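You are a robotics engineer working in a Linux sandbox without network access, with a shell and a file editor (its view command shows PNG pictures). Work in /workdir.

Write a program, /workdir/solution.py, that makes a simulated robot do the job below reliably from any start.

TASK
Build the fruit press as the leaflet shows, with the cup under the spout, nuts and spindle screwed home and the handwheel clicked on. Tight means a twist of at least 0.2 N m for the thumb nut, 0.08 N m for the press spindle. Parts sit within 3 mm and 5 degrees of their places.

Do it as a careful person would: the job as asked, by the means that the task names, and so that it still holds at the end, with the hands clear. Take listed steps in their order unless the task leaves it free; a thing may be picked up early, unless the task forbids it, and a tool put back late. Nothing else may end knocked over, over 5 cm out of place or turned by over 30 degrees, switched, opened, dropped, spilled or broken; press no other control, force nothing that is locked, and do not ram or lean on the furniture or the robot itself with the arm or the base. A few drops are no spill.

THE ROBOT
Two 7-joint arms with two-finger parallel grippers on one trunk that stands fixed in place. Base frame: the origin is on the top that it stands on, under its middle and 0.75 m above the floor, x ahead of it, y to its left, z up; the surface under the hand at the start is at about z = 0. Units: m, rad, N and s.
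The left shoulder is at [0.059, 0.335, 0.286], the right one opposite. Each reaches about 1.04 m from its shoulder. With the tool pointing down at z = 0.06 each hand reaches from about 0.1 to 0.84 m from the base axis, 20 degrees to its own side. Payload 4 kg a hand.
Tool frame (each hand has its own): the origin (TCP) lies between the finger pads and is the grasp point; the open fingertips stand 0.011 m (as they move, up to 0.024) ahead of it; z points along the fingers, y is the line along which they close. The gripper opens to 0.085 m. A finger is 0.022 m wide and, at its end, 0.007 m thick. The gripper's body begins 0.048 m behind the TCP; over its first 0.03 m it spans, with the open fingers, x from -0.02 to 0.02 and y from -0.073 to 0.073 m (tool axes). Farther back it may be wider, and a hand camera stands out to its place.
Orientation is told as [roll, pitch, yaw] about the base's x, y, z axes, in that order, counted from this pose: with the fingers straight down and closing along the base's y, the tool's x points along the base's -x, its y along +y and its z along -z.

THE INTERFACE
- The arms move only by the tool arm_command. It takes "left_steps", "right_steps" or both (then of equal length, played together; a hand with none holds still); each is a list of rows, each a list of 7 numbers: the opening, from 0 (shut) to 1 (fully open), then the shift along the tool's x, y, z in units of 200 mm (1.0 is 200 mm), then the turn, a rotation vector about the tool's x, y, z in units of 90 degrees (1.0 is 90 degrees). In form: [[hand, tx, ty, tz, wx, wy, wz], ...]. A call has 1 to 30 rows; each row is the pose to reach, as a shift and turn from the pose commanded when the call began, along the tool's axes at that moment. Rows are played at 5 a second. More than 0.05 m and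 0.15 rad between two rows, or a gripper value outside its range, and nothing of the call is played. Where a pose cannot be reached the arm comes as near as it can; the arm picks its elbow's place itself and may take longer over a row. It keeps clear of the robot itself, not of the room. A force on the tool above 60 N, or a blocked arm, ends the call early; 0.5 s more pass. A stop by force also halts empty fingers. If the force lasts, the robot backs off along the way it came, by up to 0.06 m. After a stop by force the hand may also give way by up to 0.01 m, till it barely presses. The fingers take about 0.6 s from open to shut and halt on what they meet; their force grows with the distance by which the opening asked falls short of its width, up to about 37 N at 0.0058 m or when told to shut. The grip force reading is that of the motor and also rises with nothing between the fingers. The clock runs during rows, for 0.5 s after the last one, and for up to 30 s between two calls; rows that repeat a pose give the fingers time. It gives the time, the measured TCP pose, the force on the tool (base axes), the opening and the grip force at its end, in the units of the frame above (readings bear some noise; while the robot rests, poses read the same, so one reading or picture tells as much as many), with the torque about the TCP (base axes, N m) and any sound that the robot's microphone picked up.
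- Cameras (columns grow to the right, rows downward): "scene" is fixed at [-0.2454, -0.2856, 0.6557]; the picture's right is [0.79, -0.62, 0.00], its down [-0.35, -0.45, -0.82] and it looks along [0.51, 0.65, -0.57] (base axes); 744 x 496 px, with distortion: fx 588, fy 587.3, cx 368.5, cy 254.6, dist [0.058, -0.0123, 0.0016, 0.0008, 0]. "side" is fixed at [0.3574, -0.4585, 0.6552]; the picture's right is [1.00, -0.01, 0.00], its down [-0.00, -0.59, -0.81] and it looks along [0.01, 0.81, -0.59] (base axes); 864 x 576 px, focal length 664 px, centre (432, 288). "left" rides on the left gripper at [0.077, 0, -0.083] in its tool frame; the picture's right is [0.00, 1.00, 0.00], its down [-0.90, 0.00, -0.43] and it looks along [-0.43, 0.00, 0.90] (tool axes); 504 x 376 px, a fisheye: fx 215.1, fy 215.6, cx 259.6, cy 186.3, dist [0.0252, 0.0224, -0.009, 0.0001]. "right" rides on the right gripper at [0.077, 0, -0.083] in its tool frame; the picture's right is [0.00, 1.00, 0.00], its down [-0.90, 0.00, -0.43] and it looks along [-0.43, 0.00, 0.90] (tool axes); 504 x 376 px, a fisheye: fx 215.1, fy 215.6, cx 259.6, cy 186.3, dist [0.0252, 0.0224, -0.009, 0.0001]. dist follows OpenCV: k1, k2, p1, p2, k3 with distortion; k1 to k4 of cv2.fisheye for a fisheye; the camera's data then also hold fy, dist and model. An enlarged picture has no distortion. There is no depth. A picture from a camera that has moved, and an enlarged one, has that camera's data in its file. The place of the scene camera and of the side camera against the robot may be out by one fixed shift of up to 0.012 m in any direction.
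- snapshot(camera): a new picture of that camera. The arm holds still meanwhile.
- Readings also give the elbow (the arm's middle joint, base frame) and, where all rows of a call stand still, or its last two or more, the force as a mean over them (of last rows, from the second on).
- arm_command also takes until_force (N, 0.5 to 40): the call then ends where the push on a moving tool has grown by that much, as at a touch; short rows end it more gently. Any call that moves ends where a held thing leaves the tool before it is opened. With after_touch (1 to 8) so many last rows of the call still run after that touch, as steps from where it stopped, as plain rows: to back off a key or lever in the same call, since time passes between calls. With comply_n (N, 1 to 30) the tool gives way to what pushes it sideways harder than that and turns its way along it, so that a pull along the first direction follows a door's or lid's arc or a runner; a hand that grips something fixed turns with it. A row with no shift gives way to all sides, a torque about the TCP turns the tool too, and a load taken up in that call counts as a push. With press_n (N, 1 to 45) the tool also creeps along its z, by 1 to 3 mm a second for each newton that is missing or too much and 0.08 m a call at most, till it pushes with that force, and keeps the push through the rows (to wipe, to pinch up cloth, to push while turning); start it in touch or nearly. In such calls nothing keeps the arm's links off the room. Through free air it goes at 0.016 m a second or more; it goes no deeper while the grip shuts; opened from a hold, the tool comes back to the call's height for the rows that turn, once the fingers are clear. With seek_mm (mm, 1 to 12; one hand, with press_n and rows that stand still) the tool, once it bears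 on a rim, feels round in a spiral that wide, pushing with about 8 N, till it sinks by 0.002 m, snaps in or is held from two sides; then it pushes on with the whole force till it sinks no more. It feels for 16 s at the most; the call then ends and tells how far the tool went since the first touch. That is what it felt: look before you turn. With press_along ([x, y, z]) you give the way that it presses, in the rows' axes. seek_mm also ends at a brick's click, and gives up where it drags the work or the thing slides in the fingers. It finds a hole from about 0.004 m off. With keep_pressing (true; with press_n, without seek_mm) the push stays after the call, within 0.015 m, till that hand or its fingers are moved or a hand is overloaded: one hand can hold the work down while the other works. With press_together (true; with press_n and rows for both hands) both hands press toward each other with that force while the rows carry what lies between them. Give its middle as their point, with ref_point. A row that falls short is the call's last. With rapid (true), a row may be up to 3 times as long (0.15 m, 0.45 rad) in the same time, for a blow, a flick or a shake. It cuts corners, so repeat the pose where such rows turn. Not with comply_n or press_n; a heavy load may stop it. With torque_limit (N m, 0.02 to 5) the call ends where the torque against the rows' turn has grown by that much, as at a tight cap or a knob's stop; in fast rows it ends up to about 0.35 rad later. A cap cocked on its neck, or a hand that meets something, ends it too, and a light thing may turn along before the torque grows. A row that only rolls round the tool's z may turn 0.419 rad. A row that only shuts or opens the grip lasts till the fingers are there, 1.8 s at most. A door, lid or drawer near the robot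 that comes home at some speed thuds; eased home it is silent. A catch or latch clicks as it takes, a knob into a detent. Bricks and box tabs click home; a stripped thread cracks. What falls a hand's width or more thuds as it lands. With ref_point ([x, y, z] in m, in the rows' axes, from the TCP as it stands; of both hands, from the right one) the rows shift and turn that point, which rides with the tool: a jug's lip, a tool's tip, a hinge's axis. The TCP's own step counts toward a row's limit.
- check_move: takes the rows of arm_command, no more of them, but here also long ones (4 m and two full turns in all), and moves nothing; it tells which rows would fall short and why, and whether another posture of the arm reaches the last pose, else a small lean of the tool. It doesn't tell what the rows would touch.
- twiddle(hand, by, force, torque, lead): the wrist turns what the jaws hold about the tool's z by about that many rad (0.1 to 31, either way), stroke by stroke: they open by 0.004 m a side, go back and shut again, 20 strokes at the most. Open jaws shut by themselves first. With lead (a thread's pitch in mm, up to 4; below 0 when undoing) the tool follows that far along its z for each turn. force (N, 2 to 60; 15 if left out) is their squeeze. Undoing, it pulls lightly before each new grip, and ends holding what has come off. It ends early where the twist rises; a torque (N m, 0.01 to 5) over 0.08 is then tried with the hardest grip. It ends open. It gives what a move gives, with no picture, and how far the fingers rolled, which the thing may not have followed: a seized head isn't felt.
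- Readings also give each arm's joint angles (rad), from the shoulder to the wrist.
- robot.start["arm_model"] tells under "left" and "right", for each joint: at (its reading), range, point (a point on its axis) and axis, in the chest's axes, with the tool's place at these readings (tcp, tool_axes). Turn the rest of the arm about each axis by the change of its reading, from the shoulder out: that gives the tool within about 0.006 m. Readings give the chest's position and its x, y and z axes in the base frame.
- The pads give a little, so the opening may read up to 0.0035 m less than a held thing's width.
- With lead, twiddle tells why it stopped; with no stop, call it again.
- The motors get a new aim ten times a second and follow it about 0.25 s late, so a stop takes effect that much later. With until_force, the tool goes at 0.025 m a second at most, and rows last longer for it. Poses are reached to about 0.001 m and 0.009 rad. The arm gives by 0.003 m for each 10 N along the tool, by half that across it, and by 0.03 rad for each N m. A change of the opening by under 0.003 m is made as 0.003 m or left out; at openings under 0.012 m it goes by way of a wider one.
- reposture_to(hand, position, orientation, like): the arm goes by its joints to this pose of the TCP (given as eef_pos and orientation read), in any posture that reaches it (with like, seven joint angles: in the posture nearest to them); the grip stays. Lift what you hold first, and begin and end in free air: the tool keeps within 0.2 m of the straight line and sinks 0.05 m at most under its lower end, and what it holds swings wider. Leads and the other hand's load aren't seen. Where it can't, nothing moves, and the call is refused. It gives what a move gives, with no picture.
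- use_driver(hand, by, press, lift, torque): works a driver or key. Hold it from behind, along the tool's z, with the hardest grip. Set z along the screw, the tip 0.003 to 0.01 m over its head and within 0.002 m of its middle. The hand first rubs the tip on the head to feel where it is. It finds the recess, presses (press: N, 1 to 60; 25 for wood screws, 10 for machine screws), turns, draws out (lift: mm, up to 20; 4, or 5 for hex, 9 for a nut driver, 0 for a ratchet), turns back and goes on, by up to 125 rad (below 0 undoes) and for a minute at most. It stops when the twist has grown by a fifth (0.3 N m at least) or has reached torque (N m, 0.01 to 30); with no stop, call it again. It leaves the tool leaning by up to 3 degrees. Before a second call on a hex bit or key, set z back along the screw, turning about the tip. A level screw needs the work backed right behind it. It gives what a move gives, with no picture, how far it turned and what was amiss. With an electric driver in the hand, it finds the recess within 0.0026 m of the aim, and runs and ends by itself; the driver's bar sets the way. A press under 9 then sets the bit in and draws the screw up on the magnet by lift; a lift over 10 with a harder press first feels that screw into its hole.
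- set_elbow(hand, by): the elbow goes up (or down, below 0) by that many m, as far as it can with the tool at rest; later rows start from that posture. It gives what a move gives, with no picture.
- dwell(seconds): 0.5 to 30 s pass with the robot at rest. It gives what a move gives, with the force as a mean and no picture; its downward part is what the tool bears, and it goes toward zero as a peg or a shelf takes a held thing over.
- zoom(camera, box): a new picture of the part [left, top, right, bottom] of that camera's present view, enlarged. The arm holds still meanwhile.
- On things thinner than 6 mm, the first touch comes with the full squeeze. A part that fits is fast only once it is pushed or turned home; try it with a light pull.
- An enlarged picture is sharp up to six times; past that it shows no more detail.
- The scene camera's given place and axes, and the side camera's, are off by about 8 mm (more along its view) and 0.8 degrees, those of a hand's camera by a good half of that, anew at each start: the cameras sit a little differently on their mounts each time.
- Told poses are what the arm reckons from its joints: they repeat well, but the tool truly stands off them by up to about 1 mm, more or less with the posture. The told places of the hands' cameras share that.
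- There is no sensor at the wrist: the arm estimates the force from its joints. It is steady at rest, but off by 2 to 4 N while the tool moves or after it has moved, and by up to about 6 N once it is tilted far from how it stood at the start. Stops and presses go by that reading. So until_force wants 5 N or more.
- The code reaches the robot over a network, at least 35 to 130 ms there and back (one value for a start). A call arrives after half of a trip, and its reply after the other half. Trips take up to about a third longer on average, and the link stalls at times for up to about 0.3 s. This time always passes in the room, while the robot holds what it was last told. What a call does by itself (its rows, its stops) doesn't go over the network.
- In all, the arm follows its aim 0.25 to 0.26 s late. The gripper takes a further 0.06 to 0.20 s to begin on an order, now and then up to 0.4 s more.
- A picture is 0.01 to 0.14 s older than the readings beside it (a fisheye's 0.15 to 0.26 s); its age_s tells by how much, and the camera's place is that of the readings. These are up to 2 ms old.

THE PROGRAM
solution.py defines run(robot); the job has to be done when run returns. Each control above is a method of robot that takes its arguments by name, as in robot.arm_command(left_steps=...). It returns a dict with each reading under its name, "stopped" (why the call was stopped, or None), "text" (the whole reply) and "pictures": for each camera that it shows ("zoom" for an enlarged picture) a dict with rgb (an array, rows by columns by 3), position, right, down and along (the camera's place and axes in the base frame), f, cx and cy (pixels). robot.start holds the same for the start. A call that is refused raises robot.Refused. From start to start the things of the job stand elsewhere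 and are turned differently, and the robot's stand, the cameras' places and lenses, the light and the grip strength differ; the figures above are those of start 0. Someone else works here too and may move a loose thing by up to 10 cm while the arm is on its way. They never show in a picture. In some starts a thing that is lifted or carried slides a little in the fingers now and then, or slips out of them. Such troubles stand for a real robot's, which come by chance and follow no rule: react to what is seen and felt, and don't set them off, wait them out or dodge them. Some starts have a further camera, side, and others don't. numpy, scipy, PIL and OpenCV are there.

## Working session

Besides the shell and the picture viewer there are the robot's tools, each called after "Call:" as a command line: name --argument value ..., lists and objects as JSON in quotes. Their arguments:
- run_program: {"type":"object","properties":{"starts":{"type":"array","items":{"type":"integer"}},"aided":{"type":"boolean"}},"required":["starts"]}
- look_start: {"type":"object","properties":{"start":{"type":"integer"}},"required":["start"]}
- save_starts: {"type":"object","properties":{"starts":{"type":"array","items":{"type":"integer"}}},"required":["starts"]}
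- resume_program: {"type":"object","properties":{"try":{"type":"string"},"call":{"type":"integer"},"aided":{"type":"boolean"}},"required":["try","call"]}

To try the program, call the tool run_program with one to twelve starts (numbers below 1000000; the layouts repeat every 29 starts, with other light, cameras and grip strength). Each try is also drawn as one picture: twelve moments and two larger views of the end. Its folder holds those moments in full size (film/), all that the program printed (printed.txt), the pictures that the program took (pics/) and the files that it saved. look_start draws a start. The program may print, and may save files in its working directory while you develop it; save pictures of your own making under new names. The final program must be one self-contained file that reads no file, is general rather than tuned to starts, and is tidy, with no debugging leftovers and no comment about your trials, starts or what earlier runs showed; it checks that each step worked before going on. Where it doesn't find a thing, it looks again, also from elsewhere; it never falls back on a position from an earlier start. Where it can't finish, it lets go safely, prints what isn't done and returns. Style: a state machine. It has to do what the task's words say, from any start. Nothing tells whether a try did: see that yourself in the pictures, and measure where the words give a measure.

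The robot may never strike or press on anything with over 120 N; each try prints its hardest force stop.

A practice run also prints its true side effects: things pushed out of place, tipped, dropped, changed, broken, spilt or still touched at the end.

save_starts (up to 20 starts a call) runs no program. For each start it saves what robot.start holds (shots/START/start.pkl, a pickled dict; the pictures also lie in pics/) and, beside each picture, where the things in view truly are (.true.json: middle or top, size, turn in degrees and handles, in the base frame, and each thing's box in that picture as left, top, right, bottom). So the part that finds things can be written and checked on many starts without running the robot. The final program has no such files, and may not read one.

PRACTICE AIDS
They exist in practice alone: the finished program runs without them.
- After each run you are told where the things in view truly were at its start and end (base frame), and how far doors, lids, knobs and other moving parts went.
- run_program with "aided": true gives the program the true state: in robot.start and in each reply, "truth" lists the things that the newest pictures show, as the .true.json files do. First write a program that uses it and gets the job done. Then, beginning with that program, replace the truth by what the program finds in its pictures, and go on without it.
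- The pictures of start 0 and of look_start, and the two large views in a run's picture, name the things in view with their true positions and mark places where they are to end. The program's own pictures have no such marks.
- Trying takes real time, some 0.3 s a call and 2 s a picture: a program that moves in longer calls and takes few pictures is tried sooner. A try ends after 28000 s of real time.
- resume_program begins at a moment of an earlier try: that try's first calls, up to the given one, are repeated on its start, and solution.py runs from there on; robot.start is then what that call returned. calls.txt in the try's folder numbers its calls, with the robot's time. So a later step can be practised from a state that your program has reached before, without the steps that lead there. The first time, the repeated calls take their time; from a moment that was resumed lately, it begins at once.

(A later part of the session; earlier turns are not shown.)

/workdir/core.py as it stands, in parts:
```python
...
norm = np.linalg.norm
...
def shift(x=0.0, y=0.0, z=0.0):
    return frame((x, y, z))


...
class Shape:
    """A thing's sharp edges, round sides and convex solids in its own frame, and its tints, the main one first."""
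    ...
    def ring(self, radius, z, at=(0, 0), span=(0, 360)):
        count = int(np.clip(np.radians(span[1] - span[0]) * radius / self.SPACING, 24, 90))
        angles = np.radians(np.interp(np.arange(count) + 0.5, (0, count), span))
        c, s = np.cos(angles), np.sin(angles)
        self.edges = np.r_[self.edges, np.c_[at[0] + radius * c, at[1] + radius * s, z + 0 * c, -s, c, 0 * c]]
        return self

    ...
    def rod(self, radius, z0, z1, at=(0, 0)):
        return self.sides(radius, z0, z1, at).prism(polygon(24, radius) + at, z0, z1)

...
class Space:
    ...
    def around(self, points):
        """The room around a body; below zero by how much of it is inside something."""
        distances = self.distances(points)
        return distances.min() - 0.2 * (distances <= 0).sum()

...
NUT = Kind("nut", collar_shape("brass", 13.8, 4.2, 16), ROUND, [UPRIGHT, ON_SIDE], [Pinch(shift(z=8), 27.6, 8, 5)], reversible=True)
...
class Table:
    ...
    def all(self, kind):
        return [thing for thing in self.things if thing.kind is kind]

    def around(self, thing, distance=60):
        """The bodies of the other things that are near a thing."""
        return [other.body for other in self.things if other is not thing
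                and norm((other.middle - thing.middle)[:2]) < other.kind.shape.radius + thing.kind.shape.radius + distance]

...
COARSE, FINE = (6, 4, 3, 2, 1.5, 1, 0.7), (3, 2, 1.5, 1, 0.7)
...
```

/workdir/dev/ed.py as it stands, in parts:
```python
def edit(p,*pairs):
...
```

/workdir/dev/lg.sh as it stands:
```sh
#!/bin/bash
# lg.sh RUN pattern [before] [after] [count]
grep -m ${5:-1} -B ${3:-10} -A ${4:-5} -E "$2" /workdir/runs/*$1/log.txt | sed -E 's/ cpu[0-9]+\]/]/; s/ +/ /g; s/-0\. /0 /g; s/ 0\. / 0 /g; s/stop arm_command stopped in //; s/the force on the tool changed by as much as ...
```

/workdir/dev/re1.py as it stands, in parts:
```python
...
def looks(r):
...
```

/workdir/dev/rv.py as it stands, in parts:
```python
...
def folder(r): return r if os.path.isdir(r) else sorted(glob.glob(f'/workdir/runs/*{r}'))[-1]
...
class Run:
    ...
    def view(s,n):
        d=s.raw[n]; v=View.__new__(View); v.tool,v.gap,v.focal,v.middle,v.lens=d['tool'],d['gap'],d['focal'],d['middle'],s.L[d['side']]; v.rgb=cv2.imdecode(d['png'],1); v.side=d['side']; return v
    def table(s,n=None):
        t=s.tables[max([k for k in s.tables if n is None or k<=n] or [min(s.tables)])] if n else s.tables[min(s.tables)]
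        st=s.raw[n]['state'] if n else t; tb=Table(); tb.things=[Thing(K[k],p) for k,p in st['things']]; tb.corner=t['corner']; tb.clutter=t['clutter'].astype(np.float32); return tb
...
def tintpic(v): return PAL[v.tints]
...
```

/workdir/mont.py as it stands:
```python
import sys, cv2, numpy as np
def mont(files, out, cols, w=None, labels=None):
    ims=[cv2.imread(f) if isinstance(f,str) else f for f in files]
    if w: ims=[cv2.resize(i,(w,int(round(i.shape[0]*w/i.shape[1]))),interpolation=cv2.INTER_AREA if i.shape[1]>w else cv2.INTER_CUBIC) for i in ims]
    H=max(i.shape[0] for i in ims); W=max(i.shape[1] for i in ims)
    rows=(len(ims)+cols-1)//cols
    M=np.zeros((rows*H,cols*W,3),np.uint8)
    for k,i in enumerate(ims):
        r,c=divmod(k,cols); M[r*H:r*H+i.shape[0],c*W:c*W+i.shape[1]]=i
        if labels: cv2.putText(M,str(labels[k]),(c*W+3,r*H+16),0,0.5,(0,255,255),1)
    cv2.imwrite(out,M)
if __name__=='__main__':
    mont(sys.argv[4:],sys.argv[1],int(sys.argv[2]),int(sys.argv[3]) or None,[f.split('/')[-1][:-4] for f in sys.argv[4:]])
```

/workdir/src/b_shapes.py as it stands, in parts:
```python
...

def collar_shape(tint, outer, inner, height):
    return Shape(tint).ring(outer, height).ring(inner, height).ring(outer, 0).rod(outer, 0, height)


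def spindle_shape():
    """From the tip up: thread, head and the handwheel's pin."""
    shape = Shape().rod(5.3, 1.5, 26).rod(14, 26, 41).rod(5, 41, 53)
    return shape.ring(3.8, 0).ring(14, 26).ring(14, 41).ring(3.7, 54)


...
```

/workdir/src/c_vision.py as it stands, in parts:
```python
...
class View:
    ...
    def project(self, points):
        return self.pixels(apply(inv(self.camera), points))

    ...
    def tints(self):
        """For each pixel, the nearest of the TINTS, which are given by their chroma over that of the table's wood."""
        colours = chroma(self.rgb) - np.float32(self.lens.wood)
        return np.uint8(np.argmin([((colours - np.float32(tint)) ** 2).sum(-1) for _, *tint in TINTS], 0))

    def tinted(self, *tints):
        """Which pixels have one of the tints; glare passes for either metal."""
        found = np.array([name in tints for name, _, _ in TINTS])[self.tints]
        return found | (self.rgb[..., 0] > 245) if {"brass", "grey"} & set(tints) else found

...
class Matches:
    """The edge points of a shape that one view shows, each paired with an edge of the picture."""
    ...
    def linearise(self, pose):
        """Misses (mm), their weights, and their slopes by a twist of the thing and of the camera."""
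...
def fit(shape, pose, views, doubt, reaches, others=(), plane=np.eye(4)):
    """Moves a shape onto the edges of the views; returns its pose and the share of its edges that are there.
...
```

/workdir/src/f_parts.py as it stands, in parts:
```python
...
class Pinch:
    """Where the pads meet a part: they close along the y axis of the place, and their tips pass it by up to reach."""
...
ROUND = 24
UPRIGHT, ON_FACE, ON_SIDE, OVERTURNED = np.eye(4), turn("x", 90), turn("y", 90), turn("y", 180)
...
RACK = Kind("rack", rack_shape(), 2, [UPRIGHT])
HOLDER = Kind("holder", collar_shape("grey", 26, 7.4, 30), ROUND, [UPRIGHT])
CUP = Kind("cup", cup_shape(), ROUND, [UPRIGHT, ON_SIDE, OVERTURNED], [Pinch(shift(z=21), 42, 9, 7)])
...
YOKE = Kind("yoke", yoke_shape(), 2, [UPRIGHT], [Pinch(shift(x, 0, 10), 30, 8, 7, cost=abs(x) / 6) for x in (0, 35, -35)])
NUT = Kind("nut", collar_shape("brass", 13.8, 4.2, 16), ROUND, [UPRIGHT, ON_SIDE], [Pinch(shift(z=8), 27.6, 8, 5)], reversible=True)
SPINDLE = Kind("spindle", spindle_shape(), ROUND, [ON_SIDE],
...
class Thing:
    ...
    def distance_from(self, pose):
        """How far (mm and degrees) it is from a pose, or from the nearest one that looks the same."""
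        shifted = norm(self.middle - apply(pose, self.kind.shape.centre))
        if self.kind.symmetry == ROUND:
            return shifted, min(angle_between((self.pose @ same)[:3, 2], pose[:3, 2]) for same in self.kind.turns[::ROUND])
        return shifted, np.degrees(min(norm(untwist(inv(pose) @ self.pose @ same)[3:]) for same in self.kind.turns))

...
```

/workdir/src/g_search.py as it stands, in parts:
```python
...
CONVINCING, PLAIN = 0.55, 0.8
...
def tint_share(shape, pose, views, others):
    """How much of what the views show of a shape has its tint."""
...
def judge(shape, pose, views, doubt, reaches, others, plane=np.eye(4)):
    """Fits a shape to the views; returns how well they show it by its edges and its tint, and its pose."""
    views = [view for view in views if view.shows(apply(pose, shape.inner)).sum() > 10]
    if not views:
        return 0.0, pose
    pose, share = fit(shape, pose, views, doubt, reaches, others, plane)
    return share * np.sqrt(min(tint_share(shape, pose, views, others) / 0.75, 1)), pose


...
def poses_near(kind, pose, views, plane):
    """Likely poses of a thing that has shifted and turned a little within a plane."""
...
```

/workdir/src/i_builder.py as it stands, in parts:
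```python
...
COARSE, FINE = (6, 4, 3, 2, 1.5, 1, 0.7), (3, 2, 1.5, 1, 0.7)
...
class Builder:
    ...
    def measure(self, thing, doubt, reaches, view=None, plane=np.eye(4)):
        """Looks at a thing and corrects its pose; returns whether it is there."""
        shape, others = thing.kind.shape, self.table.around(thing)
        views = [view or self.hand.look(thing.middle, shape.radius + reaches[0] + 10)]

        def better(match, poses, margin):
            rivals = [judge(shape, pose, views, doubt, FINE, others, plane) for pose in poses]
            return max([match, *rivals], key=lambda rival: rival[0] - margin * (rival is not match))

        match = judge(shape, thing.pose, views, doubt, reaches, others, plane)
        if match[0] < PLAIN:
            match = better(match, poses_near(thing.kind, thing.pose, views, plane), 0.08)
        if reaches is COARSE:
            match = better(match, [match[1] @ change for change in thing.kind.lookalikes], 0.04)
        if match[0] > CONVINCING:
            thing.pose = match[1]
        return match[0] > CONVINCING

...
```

View /workdir/tmp/m.png

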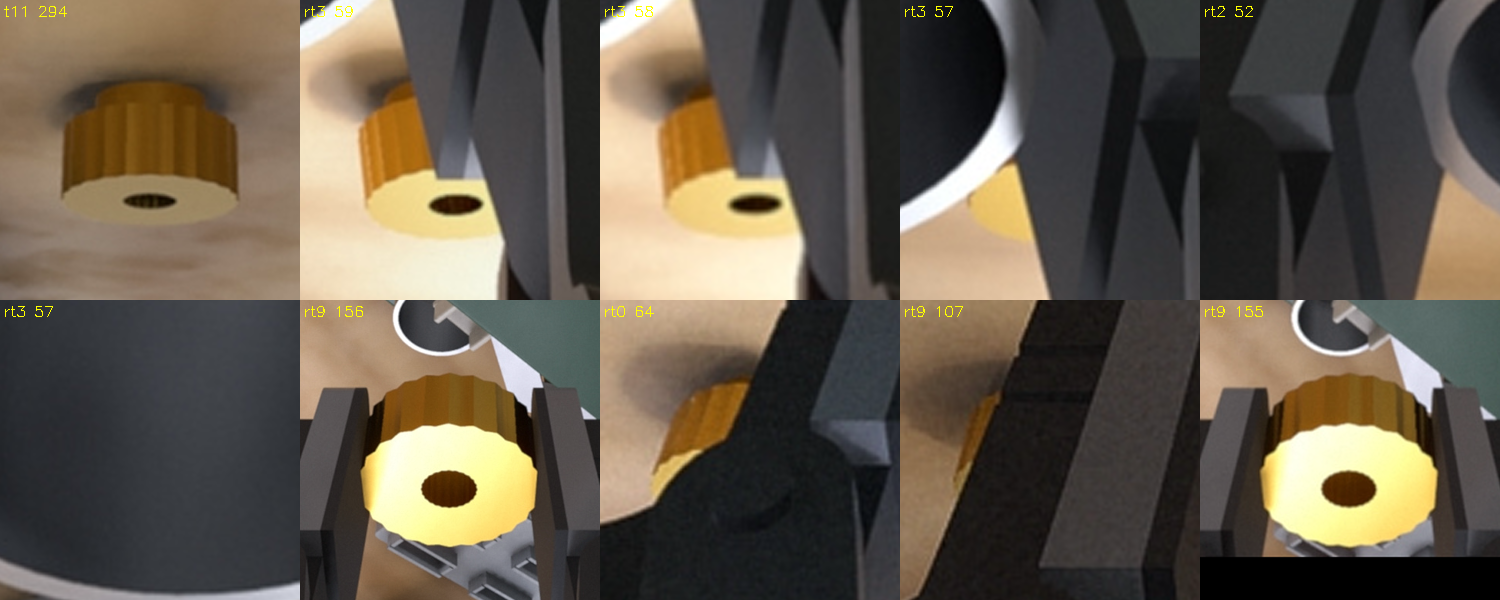

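```bash
cd /workdir/dev; export OMP_NUM_THREADS=1 OPENCV_FOR_THREADS_NUM=1; cat > nf.py <<'EOF'
from re1 import *
V=[]
for r in ('027_start9','027_start0','027_start2'):
    V+=[(ctx,v,tb.around(t),old) for n,st,ctx,was,v,tb,t,old in looks(r) if t.kind is NUT and st in('GRIP','CARRY','SEAT','CHECK')][::2]
R=Run('027_start11'); v=R.view(294); tb=R.table(294); side=min(tb.all(NUT),key=lambda t:norm(v.project(t.middle)-252))
def mk(R0,z0,rc,ri): return Shape('brass').ring(R0,16).ring(ri,16).ring(R0,z0).rod(R0,z0,16).ring(rc,0).rod(rc,0,z0)
def sc(s,V):
    o=[]
    for ctx,v,oth,p in V:
        p,_=fit(s,p,[v],(3,3,3,.3,.3,.3),FINE,oth); m=Matches(v,s,p,1.6,[*oth,v.gripper]); e=m.linearise(p)[0]; o.append(np.where(m.weights>0,np.minimum(abs(e),1),1).mean())
    return np.mean(o)
for z0 in (3,3.5,4,4.5,5): print('z0',z0,[round(sc(mk(R0,z0,9,4.2),V),3) for R0 in (13.4,13.6,13.8)])
print([round(sc(mk(13.7,4,rc,4.2),[(0,v,[],side.pose)]),3) for rc in (8,8.5,9,9.5,10)])
print([round(sc(mk(13.7,4,9,ri),V),3) for ri in (3.9,4.05,4.2,4.35)])
EOF
python3 nf.py
```

```text
z0 3 [np.float64(0.313), np.float64(0.267), np.float64(0.255)]
z0 3.5 [np.float64(0.291), np.float64(0.246), np.float64(0.237)]
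z0 4 [np.float64(0.268), np.float64(0.224), np.float64(0.21)]
z0 4.5 [np.float64(0.25), np.float64(0.199), np.float64(0.187)]
z0 5 [np.float64(0.249), np.float64(0.192), np.float64(0.172)]
[np.float64(0.413), np.float64(0.385), np.float64(0.405), np.float64(0.46), np.float64(0.484)]
[np.float64(0.292), np.float64(0.244), np.float64(0.21), np.float64(0.248)]
```

```bash
cd /workdir/dev; export OMP_NUM_THREADS=1 OPENCV_FOR_THREADS_NUM=1; sed -i '/^for z0/,$d' nf.py; cat >> nf.py <<'EOF'
for z0 in (4.5,5,5.5,6): print('z0',z0,[float(round(sc(mk(R0,z0,8.5,4.2),V),3)) for R0 in (13.7,13.85,14)])
EOF
python3 nf.py
```

```text
z0 4.5 [0.184, 0.191, 0.218]
z0 5 [0.177, 0.178, 0.2]
z0 5.5 [0.188, 0.183, 0.205]
z0 6 [0.209, 0.205, 0.222]
```

```bash
cd /workdir/dev; export OMP_NUM_THREADS=1 OPENCV_FOR_THREADS_NUM=1; python3 - <<'EOF'
from ed import edit
edit('src/b_shapes.py',
(('def collar_shape','def spindle_shape'),'''def holder_shape():
    return Shape().ring(26, 30).ring(7.4, 30).ring(26, 0).rod(26, 0, 30)


def nut_shape():
    return Shape("brass").ring(13.8, 16).ring(4.2, 16).ring(13.8, 5).rod(13.8, 5, 16).ring(8.5, 0).ring(4.2, 0).rod(8.5, 0, 5)


'''))
edit('src/f_parts.py',
('collar_shape("grey", 26, 7.4, 30)','holder_shape()'),
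('''collar_shape("brass", 13.8, 4.2, 16), ROUND, [UPRIGHT, ON_SIDE], [Pinch(shift(z=8), 27.6, 8, 5)], reversible=True)''',
 '''nut_shape(), ROUND, [UPRIGHT, OVERTURNED, ON_SIDE], [Pinch(shift(z=10.5), 27.6, 8, 7.5)],
           lookalikes=[shift(z=21) @ OVERTURNED, shift(z=16) @ OVERTURNED])'''))
edit('src/g_search.py',
('''    return share * np.sqrt(min(tint_share(shape, pose, views, others) / 0.75, 1)), pose''',
'''    expected = 0.5 if shape.tints[0] == "grey" else 0.75
    return share * np.sqrt(min(tint_share(shape, pose, views, others) / expected, 1)), pose'''))
edit('src/c_vision.py',('glare passes for either metal.','glare passes for any light one.'),('{"brass", "grey"} & set(tints)','{"brass", "grey", "oak"} & set(tints)'))
edit('src/i_builder.py',
(('        def better(match','        if match[0] > CONVINCING'),'''        def better(match, poses, toll):
            """A rival has to be better by a margin, and by a toll for each mm and degree that it is farther off."""
            rivals = [judge(shape, pose, views, doubt, FINE, others, plane) for pose in poses]
            return max([match, *rivals], key=lambda rival: rival[0] - 0.04 * (rival is not match) - toll * sum(thing.distance_from(rival[1])))

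        match = judge(shape, thing.pose, views, doubt, reaches, others, plane)
        if match[0] < PLAIN:
            match = better(match, poses_near(thing.kind, thing.pose, views, plane), 0.008)
        if reaches is COARSE:
            match = better(match, [match[1] @ change for change in thing.kind.lookalikes], 0)
'''))
EOF
cd ..; python3 build.py x2.py; cd dev; time python3 re1.py 027_start0 027_start9 027_start3
```

```text
1805 lines
_start9 229 GRIP spindle OK 0.83 0.87 [ 12.7 180. ] | _start3 49 GRIP cup FAIL 0.01 0.01 [0.1 0. ] | _start3 61 APPROACH pan OK 0.42 0.97 [  8.8 120.6] | _start3 62 APPROACH pan OK 0.47 0.99 [ 11.2 119.6] | _start3 63 GRIP pan OK 0.51 1.00 [ 11.5 119.4] | 
cup free 0.01/0.98/0.98 held 0.80/0.84/0.86
handwheel free 0.78/0.85/0.95 held 0.87/0.90/0.90
hoop base 0.97/0.98/1.00 free 0.99/0.99/0.99 held 0.98/0.99/1.00
nut free 0.79/0.90/0.93 held 0.79/0.89/0.97
pan base 0.88/0.94/0.97 free 0.82/0.92/0.98 held 0.98/0.98/0.99
plunger free 0.98/0.99/0.99 held 0.96/0.97/0.98
spindle free 0.82/0.94/0.97 held 0.87/0.95/0.98
stand base 0.65/0.78/0.85
stave free 0.89/0.96/0.99 held 0.83/0.97/1.00
yoke base 0.86/0.93/0.98 free 0.94/0.96/0.98 held 0.97/0.99/0.99
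real	1m44.466s
user	1m42.066s
sys	0m2.270s
```

Call:
run_program --starts '[1,4,6,7,8,10,5,11]'

```text
start 1: the program ran to its end; ended at 1546 s after 811 calls; force stops 0; side effects: none; picture: runs/028_start1/film.png
truly, at the start (base frame, m): press stand middle [0.341, -0.033, 0.101], turned -89.0 degrees; juice cup middle [0.246, 0.115, 0.02], turned 84.0 degrees; juice pan middle [0.373, 0.179, 0.012], turned -91.0 degrees; oak stave middle [0.214, -0.184, 0.047], turned -102.0 degrees; oak stave middle [0.199, -0.255, 0.047], turned -102.0 degrees; oak stave middle [0.253, -0.192, 0.047], turned -102.0 degrees; oak stave middle [0.238, -0.263, 0.047], turned -102.0 degrees; oak stave middle [0.292, -0.2, 0.047], turned -102.0 degrees; oak stave middle [0.278, -0.271, 0.047], turned -102.0 degrees; basket hoop middle [0.055, 0.17, 0.008], turned 112.0 degrees; press plunger middle [0.4, -0.217, 0.039], turned -77.0 degrees; press yoke middle [0.148, -0.02, 0.01], turned 121.0 degrees; thumb nut middle [0.34, 0.345, 0.008], turned 94.0 degrees; thumb nut middle [0.129, -0.245, 0.008], turned 22.0 degrees; press spindle middle [0.111, -0.15, 0.014], turned 179.0 degrees; handwheel middle [0.615, -0.304, 0.009], turned 128.0 degrees
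truly, at the end (base frame, m): press stand middle [0.341, -0.033, 0.101], turned -89.0 degrees; juice cup middle [0.275, -0.033, 0.033], turned 41.0 degrees; juice pan middle [0.36, -0.032, 0.072], turned -87.0 degrees; oak stave middle [0.408, -0.05, 0.099], turned -117.0 degrees; oak stave middle [0.337, -0.013, 0.099], turned -117.0 degrees; oak stave middle [0.37, 0.008, 0.099], turned -178.0 degrees; oak stave middle [0.339, -0.053, 0.099], turned -57.0 degrees; oak stave middle [0.374, -0.072, 0.099], turned -178.0 degrees; oak stave middle [0.405, -0.01, 0.099], turned -57.0 degrees; basket hoop middle [0.373, -0.032, 0.129], turned 93.0 degrees; press plunger middle [0.373, -0.033, 0.115], turned -82.0 degrees; press yoke middle [0.371, -0.031, 0.176], turned 91.0 degrees; thumb nut middle [0.37, 0.051, 0.19], turned 30.0 degrees; thumb nut middle [0.373, -0.115, 0.19], turned -28.0 degrees; press spindle middle [0.371, -0.031, 0.187], turned 48.0 degrees; handwheel middle [0.371, -0.031, 0.211], turned -50.0 degrees
cup: in place
pan: in place
stave 1: in place
stave 2: in place
stave 3: in place
stave 4: in place
stave 5: in place
stave 6: in place
looking for the hoop
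hoop: in place
plunger: in place
yoke: in place
thumb nut 1: screwed home
thumb nut 2: screwed home
spindle: screwed home
handwheel: clicked on
The fruit press is built.

start 4: the program ran to its end; ended at 1697 s after 912 calls; force stops 0; side effects: none; picture: runs/028_start4/film.png
truly, at the start (base frame, m): press stand middle [0.391, 0.013, 0.101], turned -83.0 degrees; juice cup middle [0.327, 0.268, 0.02], turned 90.0 degrees; juice pan middle [0.483, 0.351, 0.012], turned -37.0 degrees; oak stave middle [0.286, -0.213, 0.047], turned -93.0 degrees; oak stave middle [0.282, -0.285, 0.047], turned -93.0 degrees; oak stave middle [0.326, -0.215, 0.047], turned -93.0 degrees; oak stave middle [0.322, -0.287, 0.047], turned -93.0 degrees; oak stave middle [0.366, -0.217, 0.047], turned -93.0 degrees; oak stave middle [0.362, -0.289, 0.047], turned -93.0 degrees; basket hoop middle [0.196, 0.203, 0.008], turned -15.0 degrees; press plunger middle [0.112, 0.027, 0.039], turned 61.0 degrees; press yoke middle [0.232, 0.013, 0.01], turned -92.0 degrees; thumb nut middle [0.143, -0.062, 0.008], turned 151.0 degrees; thumb nut middle [0.168, -0.293, 0.008], turned 32.0 degrees; press spindle middle [0.459, -0.194, 0.014], turned -84.0 degrees; handwheel middle [0.558, -0.271, 0.009], turned -46.0 degrees
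truly, at the end (base frame, m): press stand middle [0.391, 0.013, 0.101], turned -83.0 degrees; juice cup middle [0.326, 0.006, 0.033], turned 44.0 degrees; juice pan middle [0.408, 0.015, 0.072], turned -83.0 degrees; oak stave middle [0.457, 0.001, 0.099], turned -114.0 degrees; oak stave middle [0.384, 0.032, 0.099], turned -113.0 degrees; oak stave middle [0.416, 0.057, 0.099], turned 7.0 degrees; oak stave middle [0.389, -0.008, 0.099], turned -54.0 degrees; oak stave middle [0.425, -0.023, 0.099], turned 6.0 degrees; oak stave middle [0.453, 0.04, 0.099], turned -54.0 degrees; basket hoop middle [0.42, 0.016, 0.129], turned 36.0 degrees; press plunger middle [0.42, 0.017, 0.115], turned 90.0 degrees; press yoke middle [0.421, 0.017, 0.176], turned 97.0 degrees; thumb nut middle [0.431, -0.065, 0.19], turned 154.0 degrees; thumb nut middle [0.411, 0.099, 0.19], turned -26.0 degrees; press spindle middle [0.421, 0.017, 0.187], turned -161.0 degrees; handwheel middle [0.421, 0.017, 0.211], turned -32.0 degrees
cup: in place
pan: in place
stave 1: in place
stave 2: in place
stave 3: in place
stave 4: in place
stave 5: in place
stave 6: in place
hoop: in place
plunger: in place
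seat: stopped in row 4 (left hand): it sank and bears again, or is held from two sides; the commanded pose is now the measured one
yoke: in place
thumb nut 1: screwed home
thumb nut 2: screwed home
spindle: screwed home
handwheel: clicked on
The fruit press is built.

start 6: the program ran to its end; ended at 1586 s after 837 calls; force stops 0; side effects: none; picture: runs/028_start6/film.png
truly, at the start (base frame, m): press stand middle [0.371, 0.028, 0.101], turned -88.0 degrees; juice cup middle [0.139, 0.194, 0.02], turned -89.0 degrees; juice pan middle [0.433, 0.235, 0.012], turned -91.0 degrees; oak stave middle [0.273, -0.167, 0.047], turned -90.0 degrees; oak stave middle [0.274, -0.239, 0.047], turned -90.0 degrees; oak stave middle [0.313, -0.167, 0.047], turned -90.0 degrees; oak stave middle [0.314, -0.239, 0.047], turned -90.0 degrees; oak stave middle [0.353, -0.167, 0.047], turned -90.0 degrees; oak stave middle [0.354, -0.239, 0.047], turned -90.0 degrees; basket hoop middle [0.259, 0.272, 0.008], turned -88.0 degrees; press plunger middle [0.434, -0.161, 0.039], turned 172.0 degrees; press yoke middle [0.213, 0.009, 0.01], turned -92.0 degrees; thumb nut middle [0.222, 0.162, 0.008], turned 26.0 degrees; thumb nut middle [0.152, -0.102, 0.008], turned 78.0 degrees; press spindle middle [0.124, -0.185, 0.014], turned 162.0 degrees; handwheel middle [0.579, -0.228, 0.009], turned -54.0 degrees
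truly, at the end (base frame, m): press stand middle [0.37, 0.028, 0.101], turned -88.0 degrees; juice cup middle [0.306, 0.026, 0.033], turned -179.0 degrees; juice pan middle [0.389, 0.029, 0.072], turned -87.0 degrees; oak stave middle [0.437, 0.012, 0.099], turned -116.0 degrees; oak stave middle [0.366, 0.048, 0.099], turned -117.0 degrees; oak stave middle [0.399, 0.07, 0.099], turned 3.0 degrees; oak stave middle [0.368, 0.009, 0.099], turned -57.0 degrees; oak stave middle [0.403, -0.009, 0.099], turned 4.0 degrees; oak stave middle [0.434, 0.052, 0.099], turned -56.0 degrees; basket hoop middle [0.401, 0.031, 0.129], turned -87.0 degrees; press plunger middle [0.401, 0.031, 0.115], turned 172.0 degrees; press yoke middle [0.4, 0.029, 0.176], turned -88.0 degrees; thumb nut middle [0.398, 0.112, 0.19], turned -22.0 degrees; thumb nut middle [0.403, -0.054, 0.19], turned 89.0 degrees; press spindle middle [0.4, 0.029, 0.187], turned 41.0 degrees; handwheel middle [0.4, 0.029, 0.211], turned 52.0 degrees
looking for the cup
cup: in place
pan: in place
stave 1: in place
stave 2: in place
stave 3: in place
stave 4: in place
stave 5: in place
stave 6: in place
hoop: in place
plunger: in place
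yoke: in place
thumb nut 1: screwed home
thumb nut 2: screwed home
spindle: screwed home
handwheel: clicked on
The fruit press is built.

start 7: the program ran to its end; ended at 1580 s after 848 calls; force stops 0; side effects: none; picture: runs/028_start7/film.png
truly, at the start (base frame, m): press stand middle [0.403, 0.033, 0.101], turned -83.0 degrees; juice cup middle [0.281, 0.362, 0.02], turned 170.0 degrees; juice pan middle [0.428, 0.291, 0.012], turned 150.0 degrees; oak stave middle [0.203, -0.181, 0.047], turned -82.0 degrees; oak stave middle [0.213, -0.252, 0.047], turned -82.0 degrees; oak stave middle [0.243, -0.175, 0.047], turned -82.0 degrees; oak stave middle [0.252, -0.247, 0.047], turned -82.0 degrees; oak stave middle [0.282, -0.17, 0.047], turned -82.0 degrees; oak stave middle [0.292, -0.241, 0.047], turned -82.0 degrees; basket hoop middle [0.152, 0.206, 0.008], turned -4.0 degrees; press plunger middle [0.442, -0.146, 0.039], turned -1.0 degrees; press yoke middle [0.168, 0.033, 0.01], turned 167.0 degrees; thumb nut middle [0.259, 0.105, 0.008], turned -110.0 degrees; thumb nut middle [0.125, -0.056, 0.008], turned 140.0 degrees; press spindle middle [0.374, -0.191, 0.014], turned -92.0 degrees; handwheel middle [0.511, -0.323, 0.009], turned -123.0 degrees
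truly, at the end (base frame, m): press stand middle [0.403, 0.033, 0.101], turned -83.0 degrees; juice cup middle [0.337, 0.025, 0.033], turned 124.0 degrees; juice pan middle [0.42, 0.035, 0.072], turned -83.0 degrees; oak stave middle [0.464, 0.061, 0.099], turned -53.0 degrees; oak stave middle [0.396, 0.053, 0.099], turned -113.0 degrees; oak stave middle [0.428, 0.076, 0.099], turned -173.0 degrees; oak stave middle [0.4, 0.013, 0.099], turned -53.0 degrees; oak stave middle [0.437, -0.002, 0.099], turned 7.0 degrees; oak stave middle [0.469, 0.021, 0.099], turned -114.0 degrees; basket hoop middle [0.432, 0.038, 0.129], turned 37.0 degrees; press plunger middle [0.432, 0.038, 0.115], turned 29.0 degrees; press yoke middle [0.432, 0.037, 0.176], turned 96.0 degrees; thumb nut middle [0.442, -0.046, 0.19], turned -157.0 degrees; thumb nut middle [0.423, 0.119, 0.19], turned 172.0 degrees; press spindle middle [0.432, 0.037, 0.187], turned 53.0 degrees; handwheel middle [0.432, 0.037, 0.211], turned -72.0 degrees
cup: in place
pan: in place
stave 1: in place
stave 2: in place
stave 3: in place
stave 4: in place
stave 5: in place
stave 6: in place
hoop: in place
plunger: in place
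looking for the yoke
yoke: in place
thumb nut 1: screwed home
thumb nut 2: screwed home
spindle: screwed home
handwheel: clicked on
The fruit press is built.

start 8: the program ran to its end; ended at 1666 s after 842 calls; force stops 0; side effects: none; picture: runs/028_start8/film.png
truly, at the start (base frame, m): press stand middle [0.394, 0.22, 0.101], turned -93.0 degrees; juice cup middle [0.107, 0.473, 0.02], turned -171.0 degrees; juice pan middle [0.4, 0.428, 0.012], turned 9.0 degrees; oak stave middle [0.255, 0.004, 0.047], turned -97.0 degrees; oak stave middle [0.247, -0.068, 0.047], turned -97.0 degrees; oak stave middle [0.295, -0.001, 0.047], turned -97.0 degrees; oak stave middle [0.286, -0.072, 0.047], turned -97.0 degrees; oak stave middle [0.335, -0.005, 0.047], turned -97.0 degrees; oak stave middle [0.326, -0.077, 0.047], turned -97.0 degrees; basket hoop middle [0.408, 0.603, 0.008], turned 80.0 degrees; press plunger middle [0.426, 0.025, 0.039], turned -81.0 degrees; press yoke middle [0.111, 0.173, 0.01], turned -97.0 degrees; thumb nut middle [0.227, 0.156, 0.008], turned 4.0 degrees; thumb nut middle [0.247, 0.425, 0.008], turned -171.0 degrees; press spindle middle [0.482, -0.157, 0.014], turned 172.0 degrees; handwheel middle [0.562, -0.083, 0.009], turned -70.0 degrees
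truly, at the end (base frame, m): press stand middle [0.394, 0.22, 0.101], turned -93.0 degrees; juice cup middle [0.33, 0.223, 0.033], turned 51.0 degrees; juice pan middle [0.411, 0.221, 0.072], turned -92.0 degrees; oak stave middle [0.458, 0.2, 0.099], turned -122.0 degrees; oak stave middle [0.39, 0.241, 0.099], turned -122.0 degrees; oak stave middle [0.425, 0.26, 0.099], turned 178.0 degrees; oak stave middle [0.389, 0.202, 0.099], turned -61.0 degrees; oak stave middle [0.422, 0.181, 0.099], turned -2.0 degrees; oak stave middle [0.459, 0.24, 0.099], turned -62.0 degrees; basket hoop middle [0.424, 0.22, 0.129], turned 88.0 degrees; press plunger middle [0.425, 0.22, 0.115], turned -69.0 degrees; press yoke middle [0.424, 0.218, 0.176], turned -93.0 degrees; thumb nut middle [0.42, 0.136, 0.19], turned -33.0 degrees; thumb nut middle [0.428, 0.302, 0.19], turned 134.0 degrees; press spindle middle [0.424, 0.218, 0.187], turned -44.0 degrees; handwheel middle [0.424, 0.218, 0.211], turned -46.0 degrees
cup: in place
pan: in place
stave 1: in place
stave 2: in place
stave 3: in place
stave 4: in place
stave 5: in place
stave 6: in place
hoop: in place
plunger: in place
yoke: in place
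thumb nut 1: screwed home
thumb nut 2: screwed home
spindle: screwed home
handwheel: clicked on
The fruit press is built.

start 10: the program ran to its end; ended at 1590 s after 834 calls; force stops 0; side effects: none; picture: runs/028_start10/film.png
truly, at the start (base frame, m): press stand middle [0.39, 0.005, 0.101], turned -90.0 degrees; juice cup middle [0.25, 0.365, 0.02], turned 80.0 degrees; juice pan middle [0.552, 0.282, 0.012], turned -92.0 degrees; oak stave middle [0.222, -0.203, 0.047], turned -70.0 degrees; oak stave middle [0.247, -0.271, 0.047], turned -70.0 degrees; oak stave middle [0.26, -0.19, 0.047], turned -70.0 degrees; oak stave middle [0.284, -0.258, 0.047], turned -70.0 degrees; oak stave middle [0.297, -0.176, 0.047], turned -70.0 degrees; oak stave middle [0.322, -0.244, 0.047], turned -70.0 degrees; basket hoop middle [0.287, 0.186, 0.008], turned 180.0 degrees; press plunger middle [0.429, -0.166, 0.039], turned -81.0 degrees; press yoke middle [0.157, -0.011, 0.01], turned -98.0 degrees; thumb nut middle [0.42, 0.432, 0.008], turned 114.0 degrees; thumb nut middle [0.426, 0.166, 0.008], turned -10.0 degrees; press spindle middle [0.231, -0.075, 0.014], turned 129.0 degrees; handwheel middle [0.633, -0.327, 0.009], turned 128.0 degrees
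truly, at the end (base frame, m): press stand middle [0.391, 0.005, 0.101], turned -90.0 degrees; juice cup middle [0.325, 0.006, 0.033], turned 5.0 degrees; juice pan middle [0.408, 0.005, 0.072], turned -90.0 degrees; oak stave middle [0.455, 0.025, 0.099], turned -60.0 degrees; oak stave middle [0.387, 0.025, 0.099], turned -120.0 degrees; oak stave middle [0.421, 0.045, 0.099], turned -180.0 degrees; oak stave middle [0.386, -0.015, 0.099], turned -60.0 degrees; oak stave middle [0.421, -0.034, 0.099], turned 0.0 degrees; oak stave middle [0.456, -0.015, 0.099], turned -120.0 degrees; basket hoop middle [0.421, 0.006, 0.129], turned 150.0 degrees; press plunger middle [0.421, 0.006, 0.115], turned -72.0 degrees; press yoke middle [0.421, 0.006, 0.176], turned -90.0 degrees; thumb nut middle [0.421, 0.088, 0.19], turned 107.0 degrees; thumb nut middle [0.42, -0.078, 0.19], turned -46.0 degrees; press spindle middle [0.421, 0.006, 0.187], turned 47.0 degrees; handwheel middle [0.421, 0.006, 0.211], turned -150.0 degrees
cup: in place
looking for the pan
pan: in place
stave 1: in place
stave 2: in place
stave 3: in place
stave 4: in place
stave 5: in place
stave 6: in place
hoop: in place
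plunger: in place
yoke: in place
thumb nut 1: screwed home
thumb nut 2: screwed home
spindle: screwed home
handwheel: clicked on
The fruit press is built.

start 5: the program ran to its end; ended at 858 s after 633 calls; force stops 0; side effects: none; picture: runs/028_start5/film.png
truly, at the start (base frame, m): press stand middle [0.407, 0.072, 0.101], turned -87.0 degrees; juice cup middle [0.194, 0.294, 0.02], turned -131.0 degrees; juice pan middle [0.447, 0.364, 0.012], turned 140.0 degrees; oak stave middle [0.262, -0.158, 0.047], turned -95.0 degrees; oak stave middle [0.256, -0.23, 0.047], turned -95.0 degrees; oak stave middle [0.302, -0.162, 0.047], turned -95.0 degrees; oak stave middle [0.296, -0.233, 0.047], turned -95.0 degrees; oak stave middle [0.342, -0.165, 0.047], turned -95.0 degrees; oak stave middle [0.336, -0.237, 0.047], turned -95.0 degrees; basket hoop middle [0.158, 0.15, 0.008], turned -81.0 degrees; press plunger middle [0.447, -0.131, 0.039], turned -91.0 degrees; press yoke middle [0.154, -0.106, 0.01], turned -109.0 degrees; thumb nut middle [0.164, 0.04, 0.008], turned -141.0 degrees; thumb nut middle [0.269, 0.036, 0.008], turned 114.0 degrees; press spindle middle [0.493, -0.244, 0.014], turned -35.0 degrees; handwheel middle [0.56, -0.362, 0.009], turned 116.0 degrees
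truly, at the end (base frame, m): press stand middle [0.407, 0.072, 0.101], turned -87.0 degrees; juice cup middle [0.343, 0.07, 0.033], turned 157.0 degrees; juice pan middle [0.424, 0.074, 0.072], turned -86.0 degrees; oak stave middle [0.262, -0.158, 0.047], turned -95.0 degrees; oak stave middle [0.256, -0.23, 0.047], turned -95.0 degrees; oak stave middle [0.435, 0.116, 0.099], turned 4.0 degrees; oak stave middle [0.296, -0.234, 0.047], turned -95.0 degrees; oak stave middle [0.44, 0.035, 0.099], turned 4.0 degrees; oak stave middle [0.336, -0.237, 0.047], turned -95.0 degrees; basket hoop middle [0.158, 0.15, 0.008], turned -81.0 degrees; press plunger middle [0.447, -0.131, 0.039], turned -91.0 degrees; press yoke middle [0.154, -0.106, 0.01], turned -109.0 degrees; thumb nut middle [0.164, 0.04, 0.008], turned -141.0 degrees; thumb nut middle [0.269, 0.036, 0.008], turned 114.0 degrees; press spindle middle [0.493, -0.244, 0.014], turned -35.0 degrees; handwheel middle [0.56, -0.362, 0.009], turned 116.0 degrees
cup: in place
pan: in place
stave 1: in place
Not done: stave 2, stave 3, stave 4, stave 5, stave 6, hoop, plunger, yoke, thumb nut 1, thumb nut 2, spindle, handwheel

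start 11: the program ran to its end; ended at 651 s after 416 calls; force stops 0; side effects: none; picture: runs/028_start11/film.png
truly, at the start (base frame, m): press stand middle [0.38, 0.405, 0.101], turned -89.0 degrees; juice cup middle [0.391, 0.812, 0.02], turned -44.0 degrees; juice pan middle [0.388, 0.622, 0.012], turned -91.0 degrees; oak stave middle [0.249, 0.21, 0.047], turned -98.0 degrees; oak stave middle [0.239, 0.139, 0.047], turned -98.0 degrees; oak stave middle [0.289, 0.204, 0.047], turned -98.0 degrees; oak stave middle [0.278, 0.133, 0.047], turned -98.0 degrees; oak stave middle [0.329, 0.199, 0.047], turned -98.0 degrees; oak stave middle [0.318, 0.127, 0.047], turned -98.0 degrees; basket hoop middle [0.123, 0.655, 0.008], turned -40.0 degrees; press plunger middle [0.409, 0.244, 0.039], turned -96.0 degrees; press yoke middle [0.235, 0.452, 0.01], turned -85.0 degrees; thumb nut middle [0.168, 0.402, 0.008], turned -83.0 degrees; thumb nut middle [0.268, 0.587, 0.008], turned -112.0 degrees; press spindle middle [0.584, 0.117, 0.014], turned -136.0 degrees; handwheel middle [0.505, 0.189, 0.009], turned -90.0 degrees
truly, at the end (base frame, m): press stand middle [0.38, 0.405, 0.101], turned -89.0 degrees; juice cup middle [0.502, 0.754, 0.02], turned -58.0 degrees; juice pan middle [0.388, 0.622, 0.012], turned -91.0 degrees; oak stave middle [0.249, 0.21, 0.047], turned -98.0 degrees; oak stave middle [0.239, 0.139, 0.047], turned -98.0 degrees; oak stave middle [0.289, 0.204, 0.047], turned -98.0 degrees; oak stave middle [0.278, 0.133, 0.047], turned -98.0 degrees; oak stave middle [0.329, 0.199, 0.047], turned -98.0 degrees; oak stave middle [0.318, 0.127, 0.047], turned -98.0 degrees; basket hoop middle [0.123, 0.655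, 0.008], turned -40.0 degrees; press plunger middle [0.409, 0.244, 0.039], turned -96.0 degrees; press yoke middle [0.235, 0.452, 0.01], turned -85.0 degrees; thumb nut middle [0.168, 0.402, 0.008], turned -83.0 degrees; thumb nut middle [0.268, 0.587, 0.008], turned -112.0 degrees; press spindle middle [0.584, 0.117, 0.014], turned -136.0 degrees; handwheel middle [0.505, 0.189, 0.009], turned -90.0 degrees
seat: the stand is not where it was
seat: the stand is not where it was
seat: the stand is not where it was
seat: the stand is not where it was
seat: the stand is not where it was
seat: the stand is not where it was
seat: the stand is not where it was
seat: the stand is not where it was
seat: the stand is not where it was
seat: the stand is not where it was
seat: the stand is not where it was
Not done: cup, pan, stave 1, stave 2, stave 3, stave 4, stave 5, stave 6, hoop, plunger, yoke, thumb nut 1, thumb nut 2, spindle, handwheel
```

```bash
cd /workdir; rm -rf runs/028*/pics; dev/lg.sh 028_start5 "plan stave 2" 0 34; echo; dev/lg.sh 028_start11 "EXC" 12 6; echo; dev/lg.sh 028_start4 "SEEK" 14 14
```

```text
[390 c238] plan stave 2 right cost 3.4 w 36 lean 0 0 [ 301. -160.8 12.1 0 0 84.9] [ 436.2 114.5 64. 0 0. -176.3]
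[390 c238] APPROACH stave 2 left
[401 c243] v81 measure stave OK 0.90 d [-2. 1.1 -0.6 0.4 0.3 -0.1] -> [ 299.8 -162.7 11.5 0.4 0.3 84.8]
[401 c243] GRIP stave 2 right
[408 c249] v82 measure stave OK 1.00 d [ 0.2 0.2 -0.8 0.2 0 -0.9] -> [ 299.6 -162.5 10.7 0.5 0.3 83.9]
[420 c257] CARRY stave 2 right
[420 c258] v83 held stave OK 1.00 d [-0.1 -0.1 -0.7 0 0. 0.1] -> [ 299.7 -163.3 45.5 0.6 0.2 84.3]
[430 c262] SEAT stave 2 right
[430 c263] v84 base pan OK 0.96 d [ 2. 0.4 -0.1 0 0 -0.2] -> [ 436.7 74.5 59.9 0 0 -176.5]
[430 c264] v85 held stave OK 0.81 d [-0.1 -0.3 0 -0.8 0 0 ] -> [ 436. 114.9 116.5 -0.8 0 -176.1]
[438 c270] v86 base pan OK 0.96 d [0 0.3 0 0 0. -0.1] -> [ 436.8 74.2 60. 0 0. -176.7]
[438 c271] v87 held stave OK 0.86 d [-0.1 0.1 0 -0.5 0.1 0 ] -> [ 434.4 113.6 86. 0.4 0.3 -176.7]
[447 c277] row 10 (right hand): TOUCH None
[447 c277] CHECK stave 2 right
[450 c280] v88 measure stave OK 0.97 d [ 0.3 -1. -0.8 0.3 -0.5 -0.2] -> [ 434.2 114.2 61.3 0.4 -0.6 -176.9]
[450 c280] CHOOSE stave 2 right
[450 c280] plan stave 2 right cost 3.6 w 36 lean 1 0 [ 434.2 114.2 61.3 0.4 -0.6 -176.9] [ 434.5 113.6 64. 0 0. -176.7]
[450 c280] APPROACH stave 2 right
[451 c282] v89 measure stave OK 1.00 d [ 0.6 -0.4 -0.5 -0.1 -0.1 0.2] -> [ 433.6 114.6 60.7 0.3 -0.6 -176.6]
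[451 c282] GRIP stave 2 right
[458 c288] v90 measure stave OK 1.00 d [-0.6 0.3 -0.2 -0.8 0 0 ] -> [ 434.2 114.3 60.5 -0.5 -0.7 -176.6]
[470 c296] CARRY stave 2 right
[470 c297] v91 held stave OK 0.81 d [-0.3 1. 0.8 -0.2 0.1 0 ] -> [ 433.4 113.2 96.2 -0.7 -0.5 -176.6]
[471 c298] SEAT stave 2 right
[471 c299] v92 base pan OK 0.96 d [-0.3 -0.4 -0.1 0 0 0 ] -> [ 437.1 74.5 59.9 0 0 -176.7]
[471 c300] v93 held stave OK 1.00 d [-0.3 1.2 0.3 0.7 0.2 0 ] -> [ 434.4 113.5 115.4 0.8 0.2 -176.6]
[479 c306] v94 base pan OK 0.97 d [ 0.4 0.1 0 0 0. -0.1] -> [ 436.6 74.4 60. 0 0. -176.8]
[479 c307] v95 held stave OK 0.98 d [-0.2 1. 0.2 0.3 0.2 0 ] -> [ 434.1 114. 85.4 -0.3 0 -176.3]
[488 c313] CHECK stave 2 right
[491 c316] v96 measure stave OK 0.98 d [-0.1 -0.3 -0.4 0 -0.8 -0.2] -> [ 434.4 114. 60.3 -0.1 -0.5 -177.1]
[491 c316] CHOOSE stave 2 right
[491 c316] plan stave 2 right cost 3.6 w 36 lean 1 0 [ 434.4 114. 60.3 -0.1 -0.5 -177.1] [ 434.4 113.9 64. 0 0. -176.8]
[491 c316] APPROACH stave 2 right
[493 c318] v97 measure stave OK 0.93 d [ 0.3 -0.7 -0.3 -0.3 -0.1 0 ] -> [ 434. 114.6 60. -0.4 -0.7 -177.1]
[493 c318] GRIP stave 2 right

[112 c83] adopt True nut 0.96 [266.4 588.4 0 0 0 0 ] next ['0.67', '0.51']
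[112 c83] adopt True spindle 0.84 [562.7 101.2 14. 1.5 90. 43.9] next ['0.65', '0.61']
[112 c83] CHOOSE left
[112 c83] plan cup left cost 1.1 w 42 lean 12 12 [ 389.8 811.1 0 0 0. -120. ] [ 505.2 407.4 13.5 0 -0.2 -178.9]
[112 c83] APPROACH cup left
[150 c86] v56 measure cup OK 1.00 d [-0.9 1.2 0 0. 0 0 ] -> [ 391.3 811.2 0 0 0. -120. ]
[150 c86] GRIP cup left
[159 c92] v57 measure cup OK 1.00 d [-0.2 0.1 0 0 0 0 ] -> [ 391.5 811.4 0 0 0 -120. ]
[167 c97] CARRY cup left
[167 c98] v58 held cup OK 0.99 d [ 0.1 0.1 -0.2 0.1 -0.2 0 ] -> [ 391.3 811.6 35. 0 -0.2 -120.2]
[173 c100] SEAT cup left
[173 c101] v59 base stand FAIL 0.35 d [ 0 0. 0 0 0 0.] -> [409.2 405.4 0 0. 0 1.1]
[173 c101] EXC Setback the stand is not where it was
[173 c101] RECOVER cup left
[175 c102] CARRY cup left
[175 c103] v60 held cup OK 1.00 d [ 0.1 0.1 -0.1 0.1 -0.1 0 ] -> [ 505.6 407.3 78.8 -0.1 -0.1 -178.8]
[181 c106] PUT_DOWN cup left
[181 c107] v61 held cup OK 0.98 d [ 0 0. -0.2 0 -0.1 0 ] -> [ 502.5 752.5 24.7 0.2 0.1 -134.8]
[186 c109] row 9 (left hand): TOUCH None

[719 c472] GRIP yoke left
[726 c476] v133 measure yoke OK 0.96 d [-0.2 0 -0.3 0 0 -0.1] -> [232.2 12.9 -0.7 0 0 88.3]
[734 c481] CARRY yoke left
[734 c482] v134 held yoke OK 0.99 d [ 0.7 -0.2 -0.7 0 -0.6 0.2] -> [232.6 14.1 34. 0 -0.7 89. ]
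[738 c484] SEAT yoke left
[738 c485] v135 base stand OK 0.83 d [-2.6 -0.8 -0.1 0 0 0.1] -> [ 422.2 17.6 -0.1 0 0 -173.6]
[738 c486] v136 held yoke OK 0.97 d [ 0.7 -0.1 -0.4 0 -0.9 0.2] -> [419.8 16.9 237.7 0.2 -0.5 96.1]
[745 c492] v137 base stand OK 0.84 d [ 0.2 -0.8 0 0 0 0.5] -> [ 421.9 18.4 0 0 0 -173.1]
[745 c493] v138 held yoke OK 0.99 d [ 0.7 -0.1 -0.3 0 -1.4 0.2] -> [422.2 18.1 207.9 -0.1 -0.5 96.6]
[753 c499] row 6 (left hand): TOUCH None
[754 c501] v139 held yoke OK 1.00 d [ 0.7 -0.1 -0.3 0 -2. 0.2] -> [422.1 19.2 213.1 0 -1.2 96.6]
[760 c507] v140 base stand OK 0.75 d [ 0 -0.3 0 0 0 -0.1] -> [ 421.9 18.7 0 0 0 -173.1]
[760 c508] v141 held yoke OK 0.98 d [ 0.7 -0.1 -0.5 0 -1.7 0.1] -> [421.8 18.7 208.1 0 0.7 97.1]
[768 c514] row 5 (left hand): TOUCH None
[776 c515] SEEK 
[776 c515] row 4 (left hand): it sank and bears again, or is held from two sides; the comm heard None
[776 c515] EXC Setback stopped in row 4 (left hand): it sank and bears again, or is held from two sides; the commanded pose is now the measured one
[776 c515] RECOVER yoke left
[778 c516] CARRY yoke left
[778 c517] v142 held yoke OK 0.98 d [ 1. -0.1 -0.8 0 -2.5 0.2] -> [420.3 18.4 189.3 -0.6 0.1 96.7]
[786 c520] PUT_DOWN yoke left
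[786 c521] v143 held yoke OK 0.99 d [ 0.6 -0.1 -0.8 0 -2.4 0.1] -> [375.2 274.2 25. 0 0.1 179.7]
[790 c523] row 8 (left hand): TOUCH None
[790 c523] CHECK yoke left
[793 c526] v144 measure yoke OK 0.98 d [-0.5 -0.4 0 -0.9 -0.3 0.2] -> [ 375.6 274.6 -1.3 -0.8 -0.1 -179.6]
[793 c526] CHOOSE yoke left
[793 c526] plan yoke right cost 0.8 w 30 lean 1 0 [ 375.6 274.6 -1.3 -0.8 -0.1 -179.6] [421.9 18.7 166. 0 0 -83.1]
[793 c526] APPROACH yoke left
[806 c532] v145 measure yoke OK 0.96 d [ 0.4 -0.2 0.1 0 0 0.1] -> [ 375.2 274.8 -1.2 -0.8 -0.1 -179.5]
```

```bash
cd /workdir/dev; export OMP_NUM_THREADS=1 OPENCV_FOR_THREADS_NUM=1; python3 - <<'EOF'
from rv import *
ims=[cv2.imread(folder(r)+f'/v{n:03d}.jpg') for r,n in (('028_start5',88),('028_start5',96),('028_start11',59),('028_start4',135),('028_start4',137))]
ims.append(tintpic(Run('028_start11').view(59)))
mont(ims,'/workdir/tmp/m.png',3,None,['5 88','5 96','11 59','4 135','4 137','11 t59'])
EOF
grep -h lens ../runs/028*/log.txt | cut -c1-200
```

```text
[130 c79 cpu22]   lens [ 1.5 -2.8  1.9  0.9 -2.6 -3.4] [ 1.7 -2.6 -4.4  8.7  7.  -8.1] [ 372.   -31.7   -0.1   -0.1    0.1 -179.1] [687.5 465. ]
[128 c79 cpu23]   lens [ 2.9  2.7  2.8  3.4 -2.1  0.2] [ 2.1 -2.  -0.7  3.7  6.1 -7.1] [420.9   5.2  -0.3  -0.    0.1 179.8] [735. 515.]
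[112 c83 cpu27]   lens [ 0.9  5.3 -0.6 11.9 -4.3 -7.7] [-2.3 -2.6  2.3  9.2  0.7 -4.1] [409.2 405.4  -0.2   0.    0.2   1.1] [730. 910.]
[128 c78 cpu23]   lens [-2.5 -1.1 -3.7  1.5 -3.2 -5.7] [ 1.9  0.8 -2.7 -0.9 -0.6  1.3] [ 421.4   17.3   -0.7   -0.1    0.1 -172.9] [737.5 507.5]
[127 c78 cpu22]   lens [ 3.1  0.5  7.5 -2.7 -1.   0.1] [-3.1 -2.   2.3  1.6  1.5  5.9] [ 438.5   74.1   -0.1   -0.     0.  -176.6] [737.5 520. ]
[130 c79 cpu23]   lens [ 3.   1.8 -2.5  1.9  8.8  1.6] [ 0.2  0.   6.2  3.6 -5.   1.2] [ 400.3   29.8   -1.1   -0.1   -0.1 -178.3] [742.5 520. ]
[125 c77 cpu22]   lens [ 6.3  2.1 -0.7  6.5  3.2  2. ] [ 0.9  1.6  0.3  6.6 -0.4 -6. ] [ 432.1   37.2   -0.6   -0.1    0.  -173.1] [732.5 522.5]
[141 c88 cpu26]   lens [ 4.2  0.3 -3.9 -0.6  3.7  0.5] [ 2.1  1.1 -3.5 -7.2  1.  -3.5] [424.1 219.3  -0.7  -0.1  -0.  177.1] [737.5 717.5]
```

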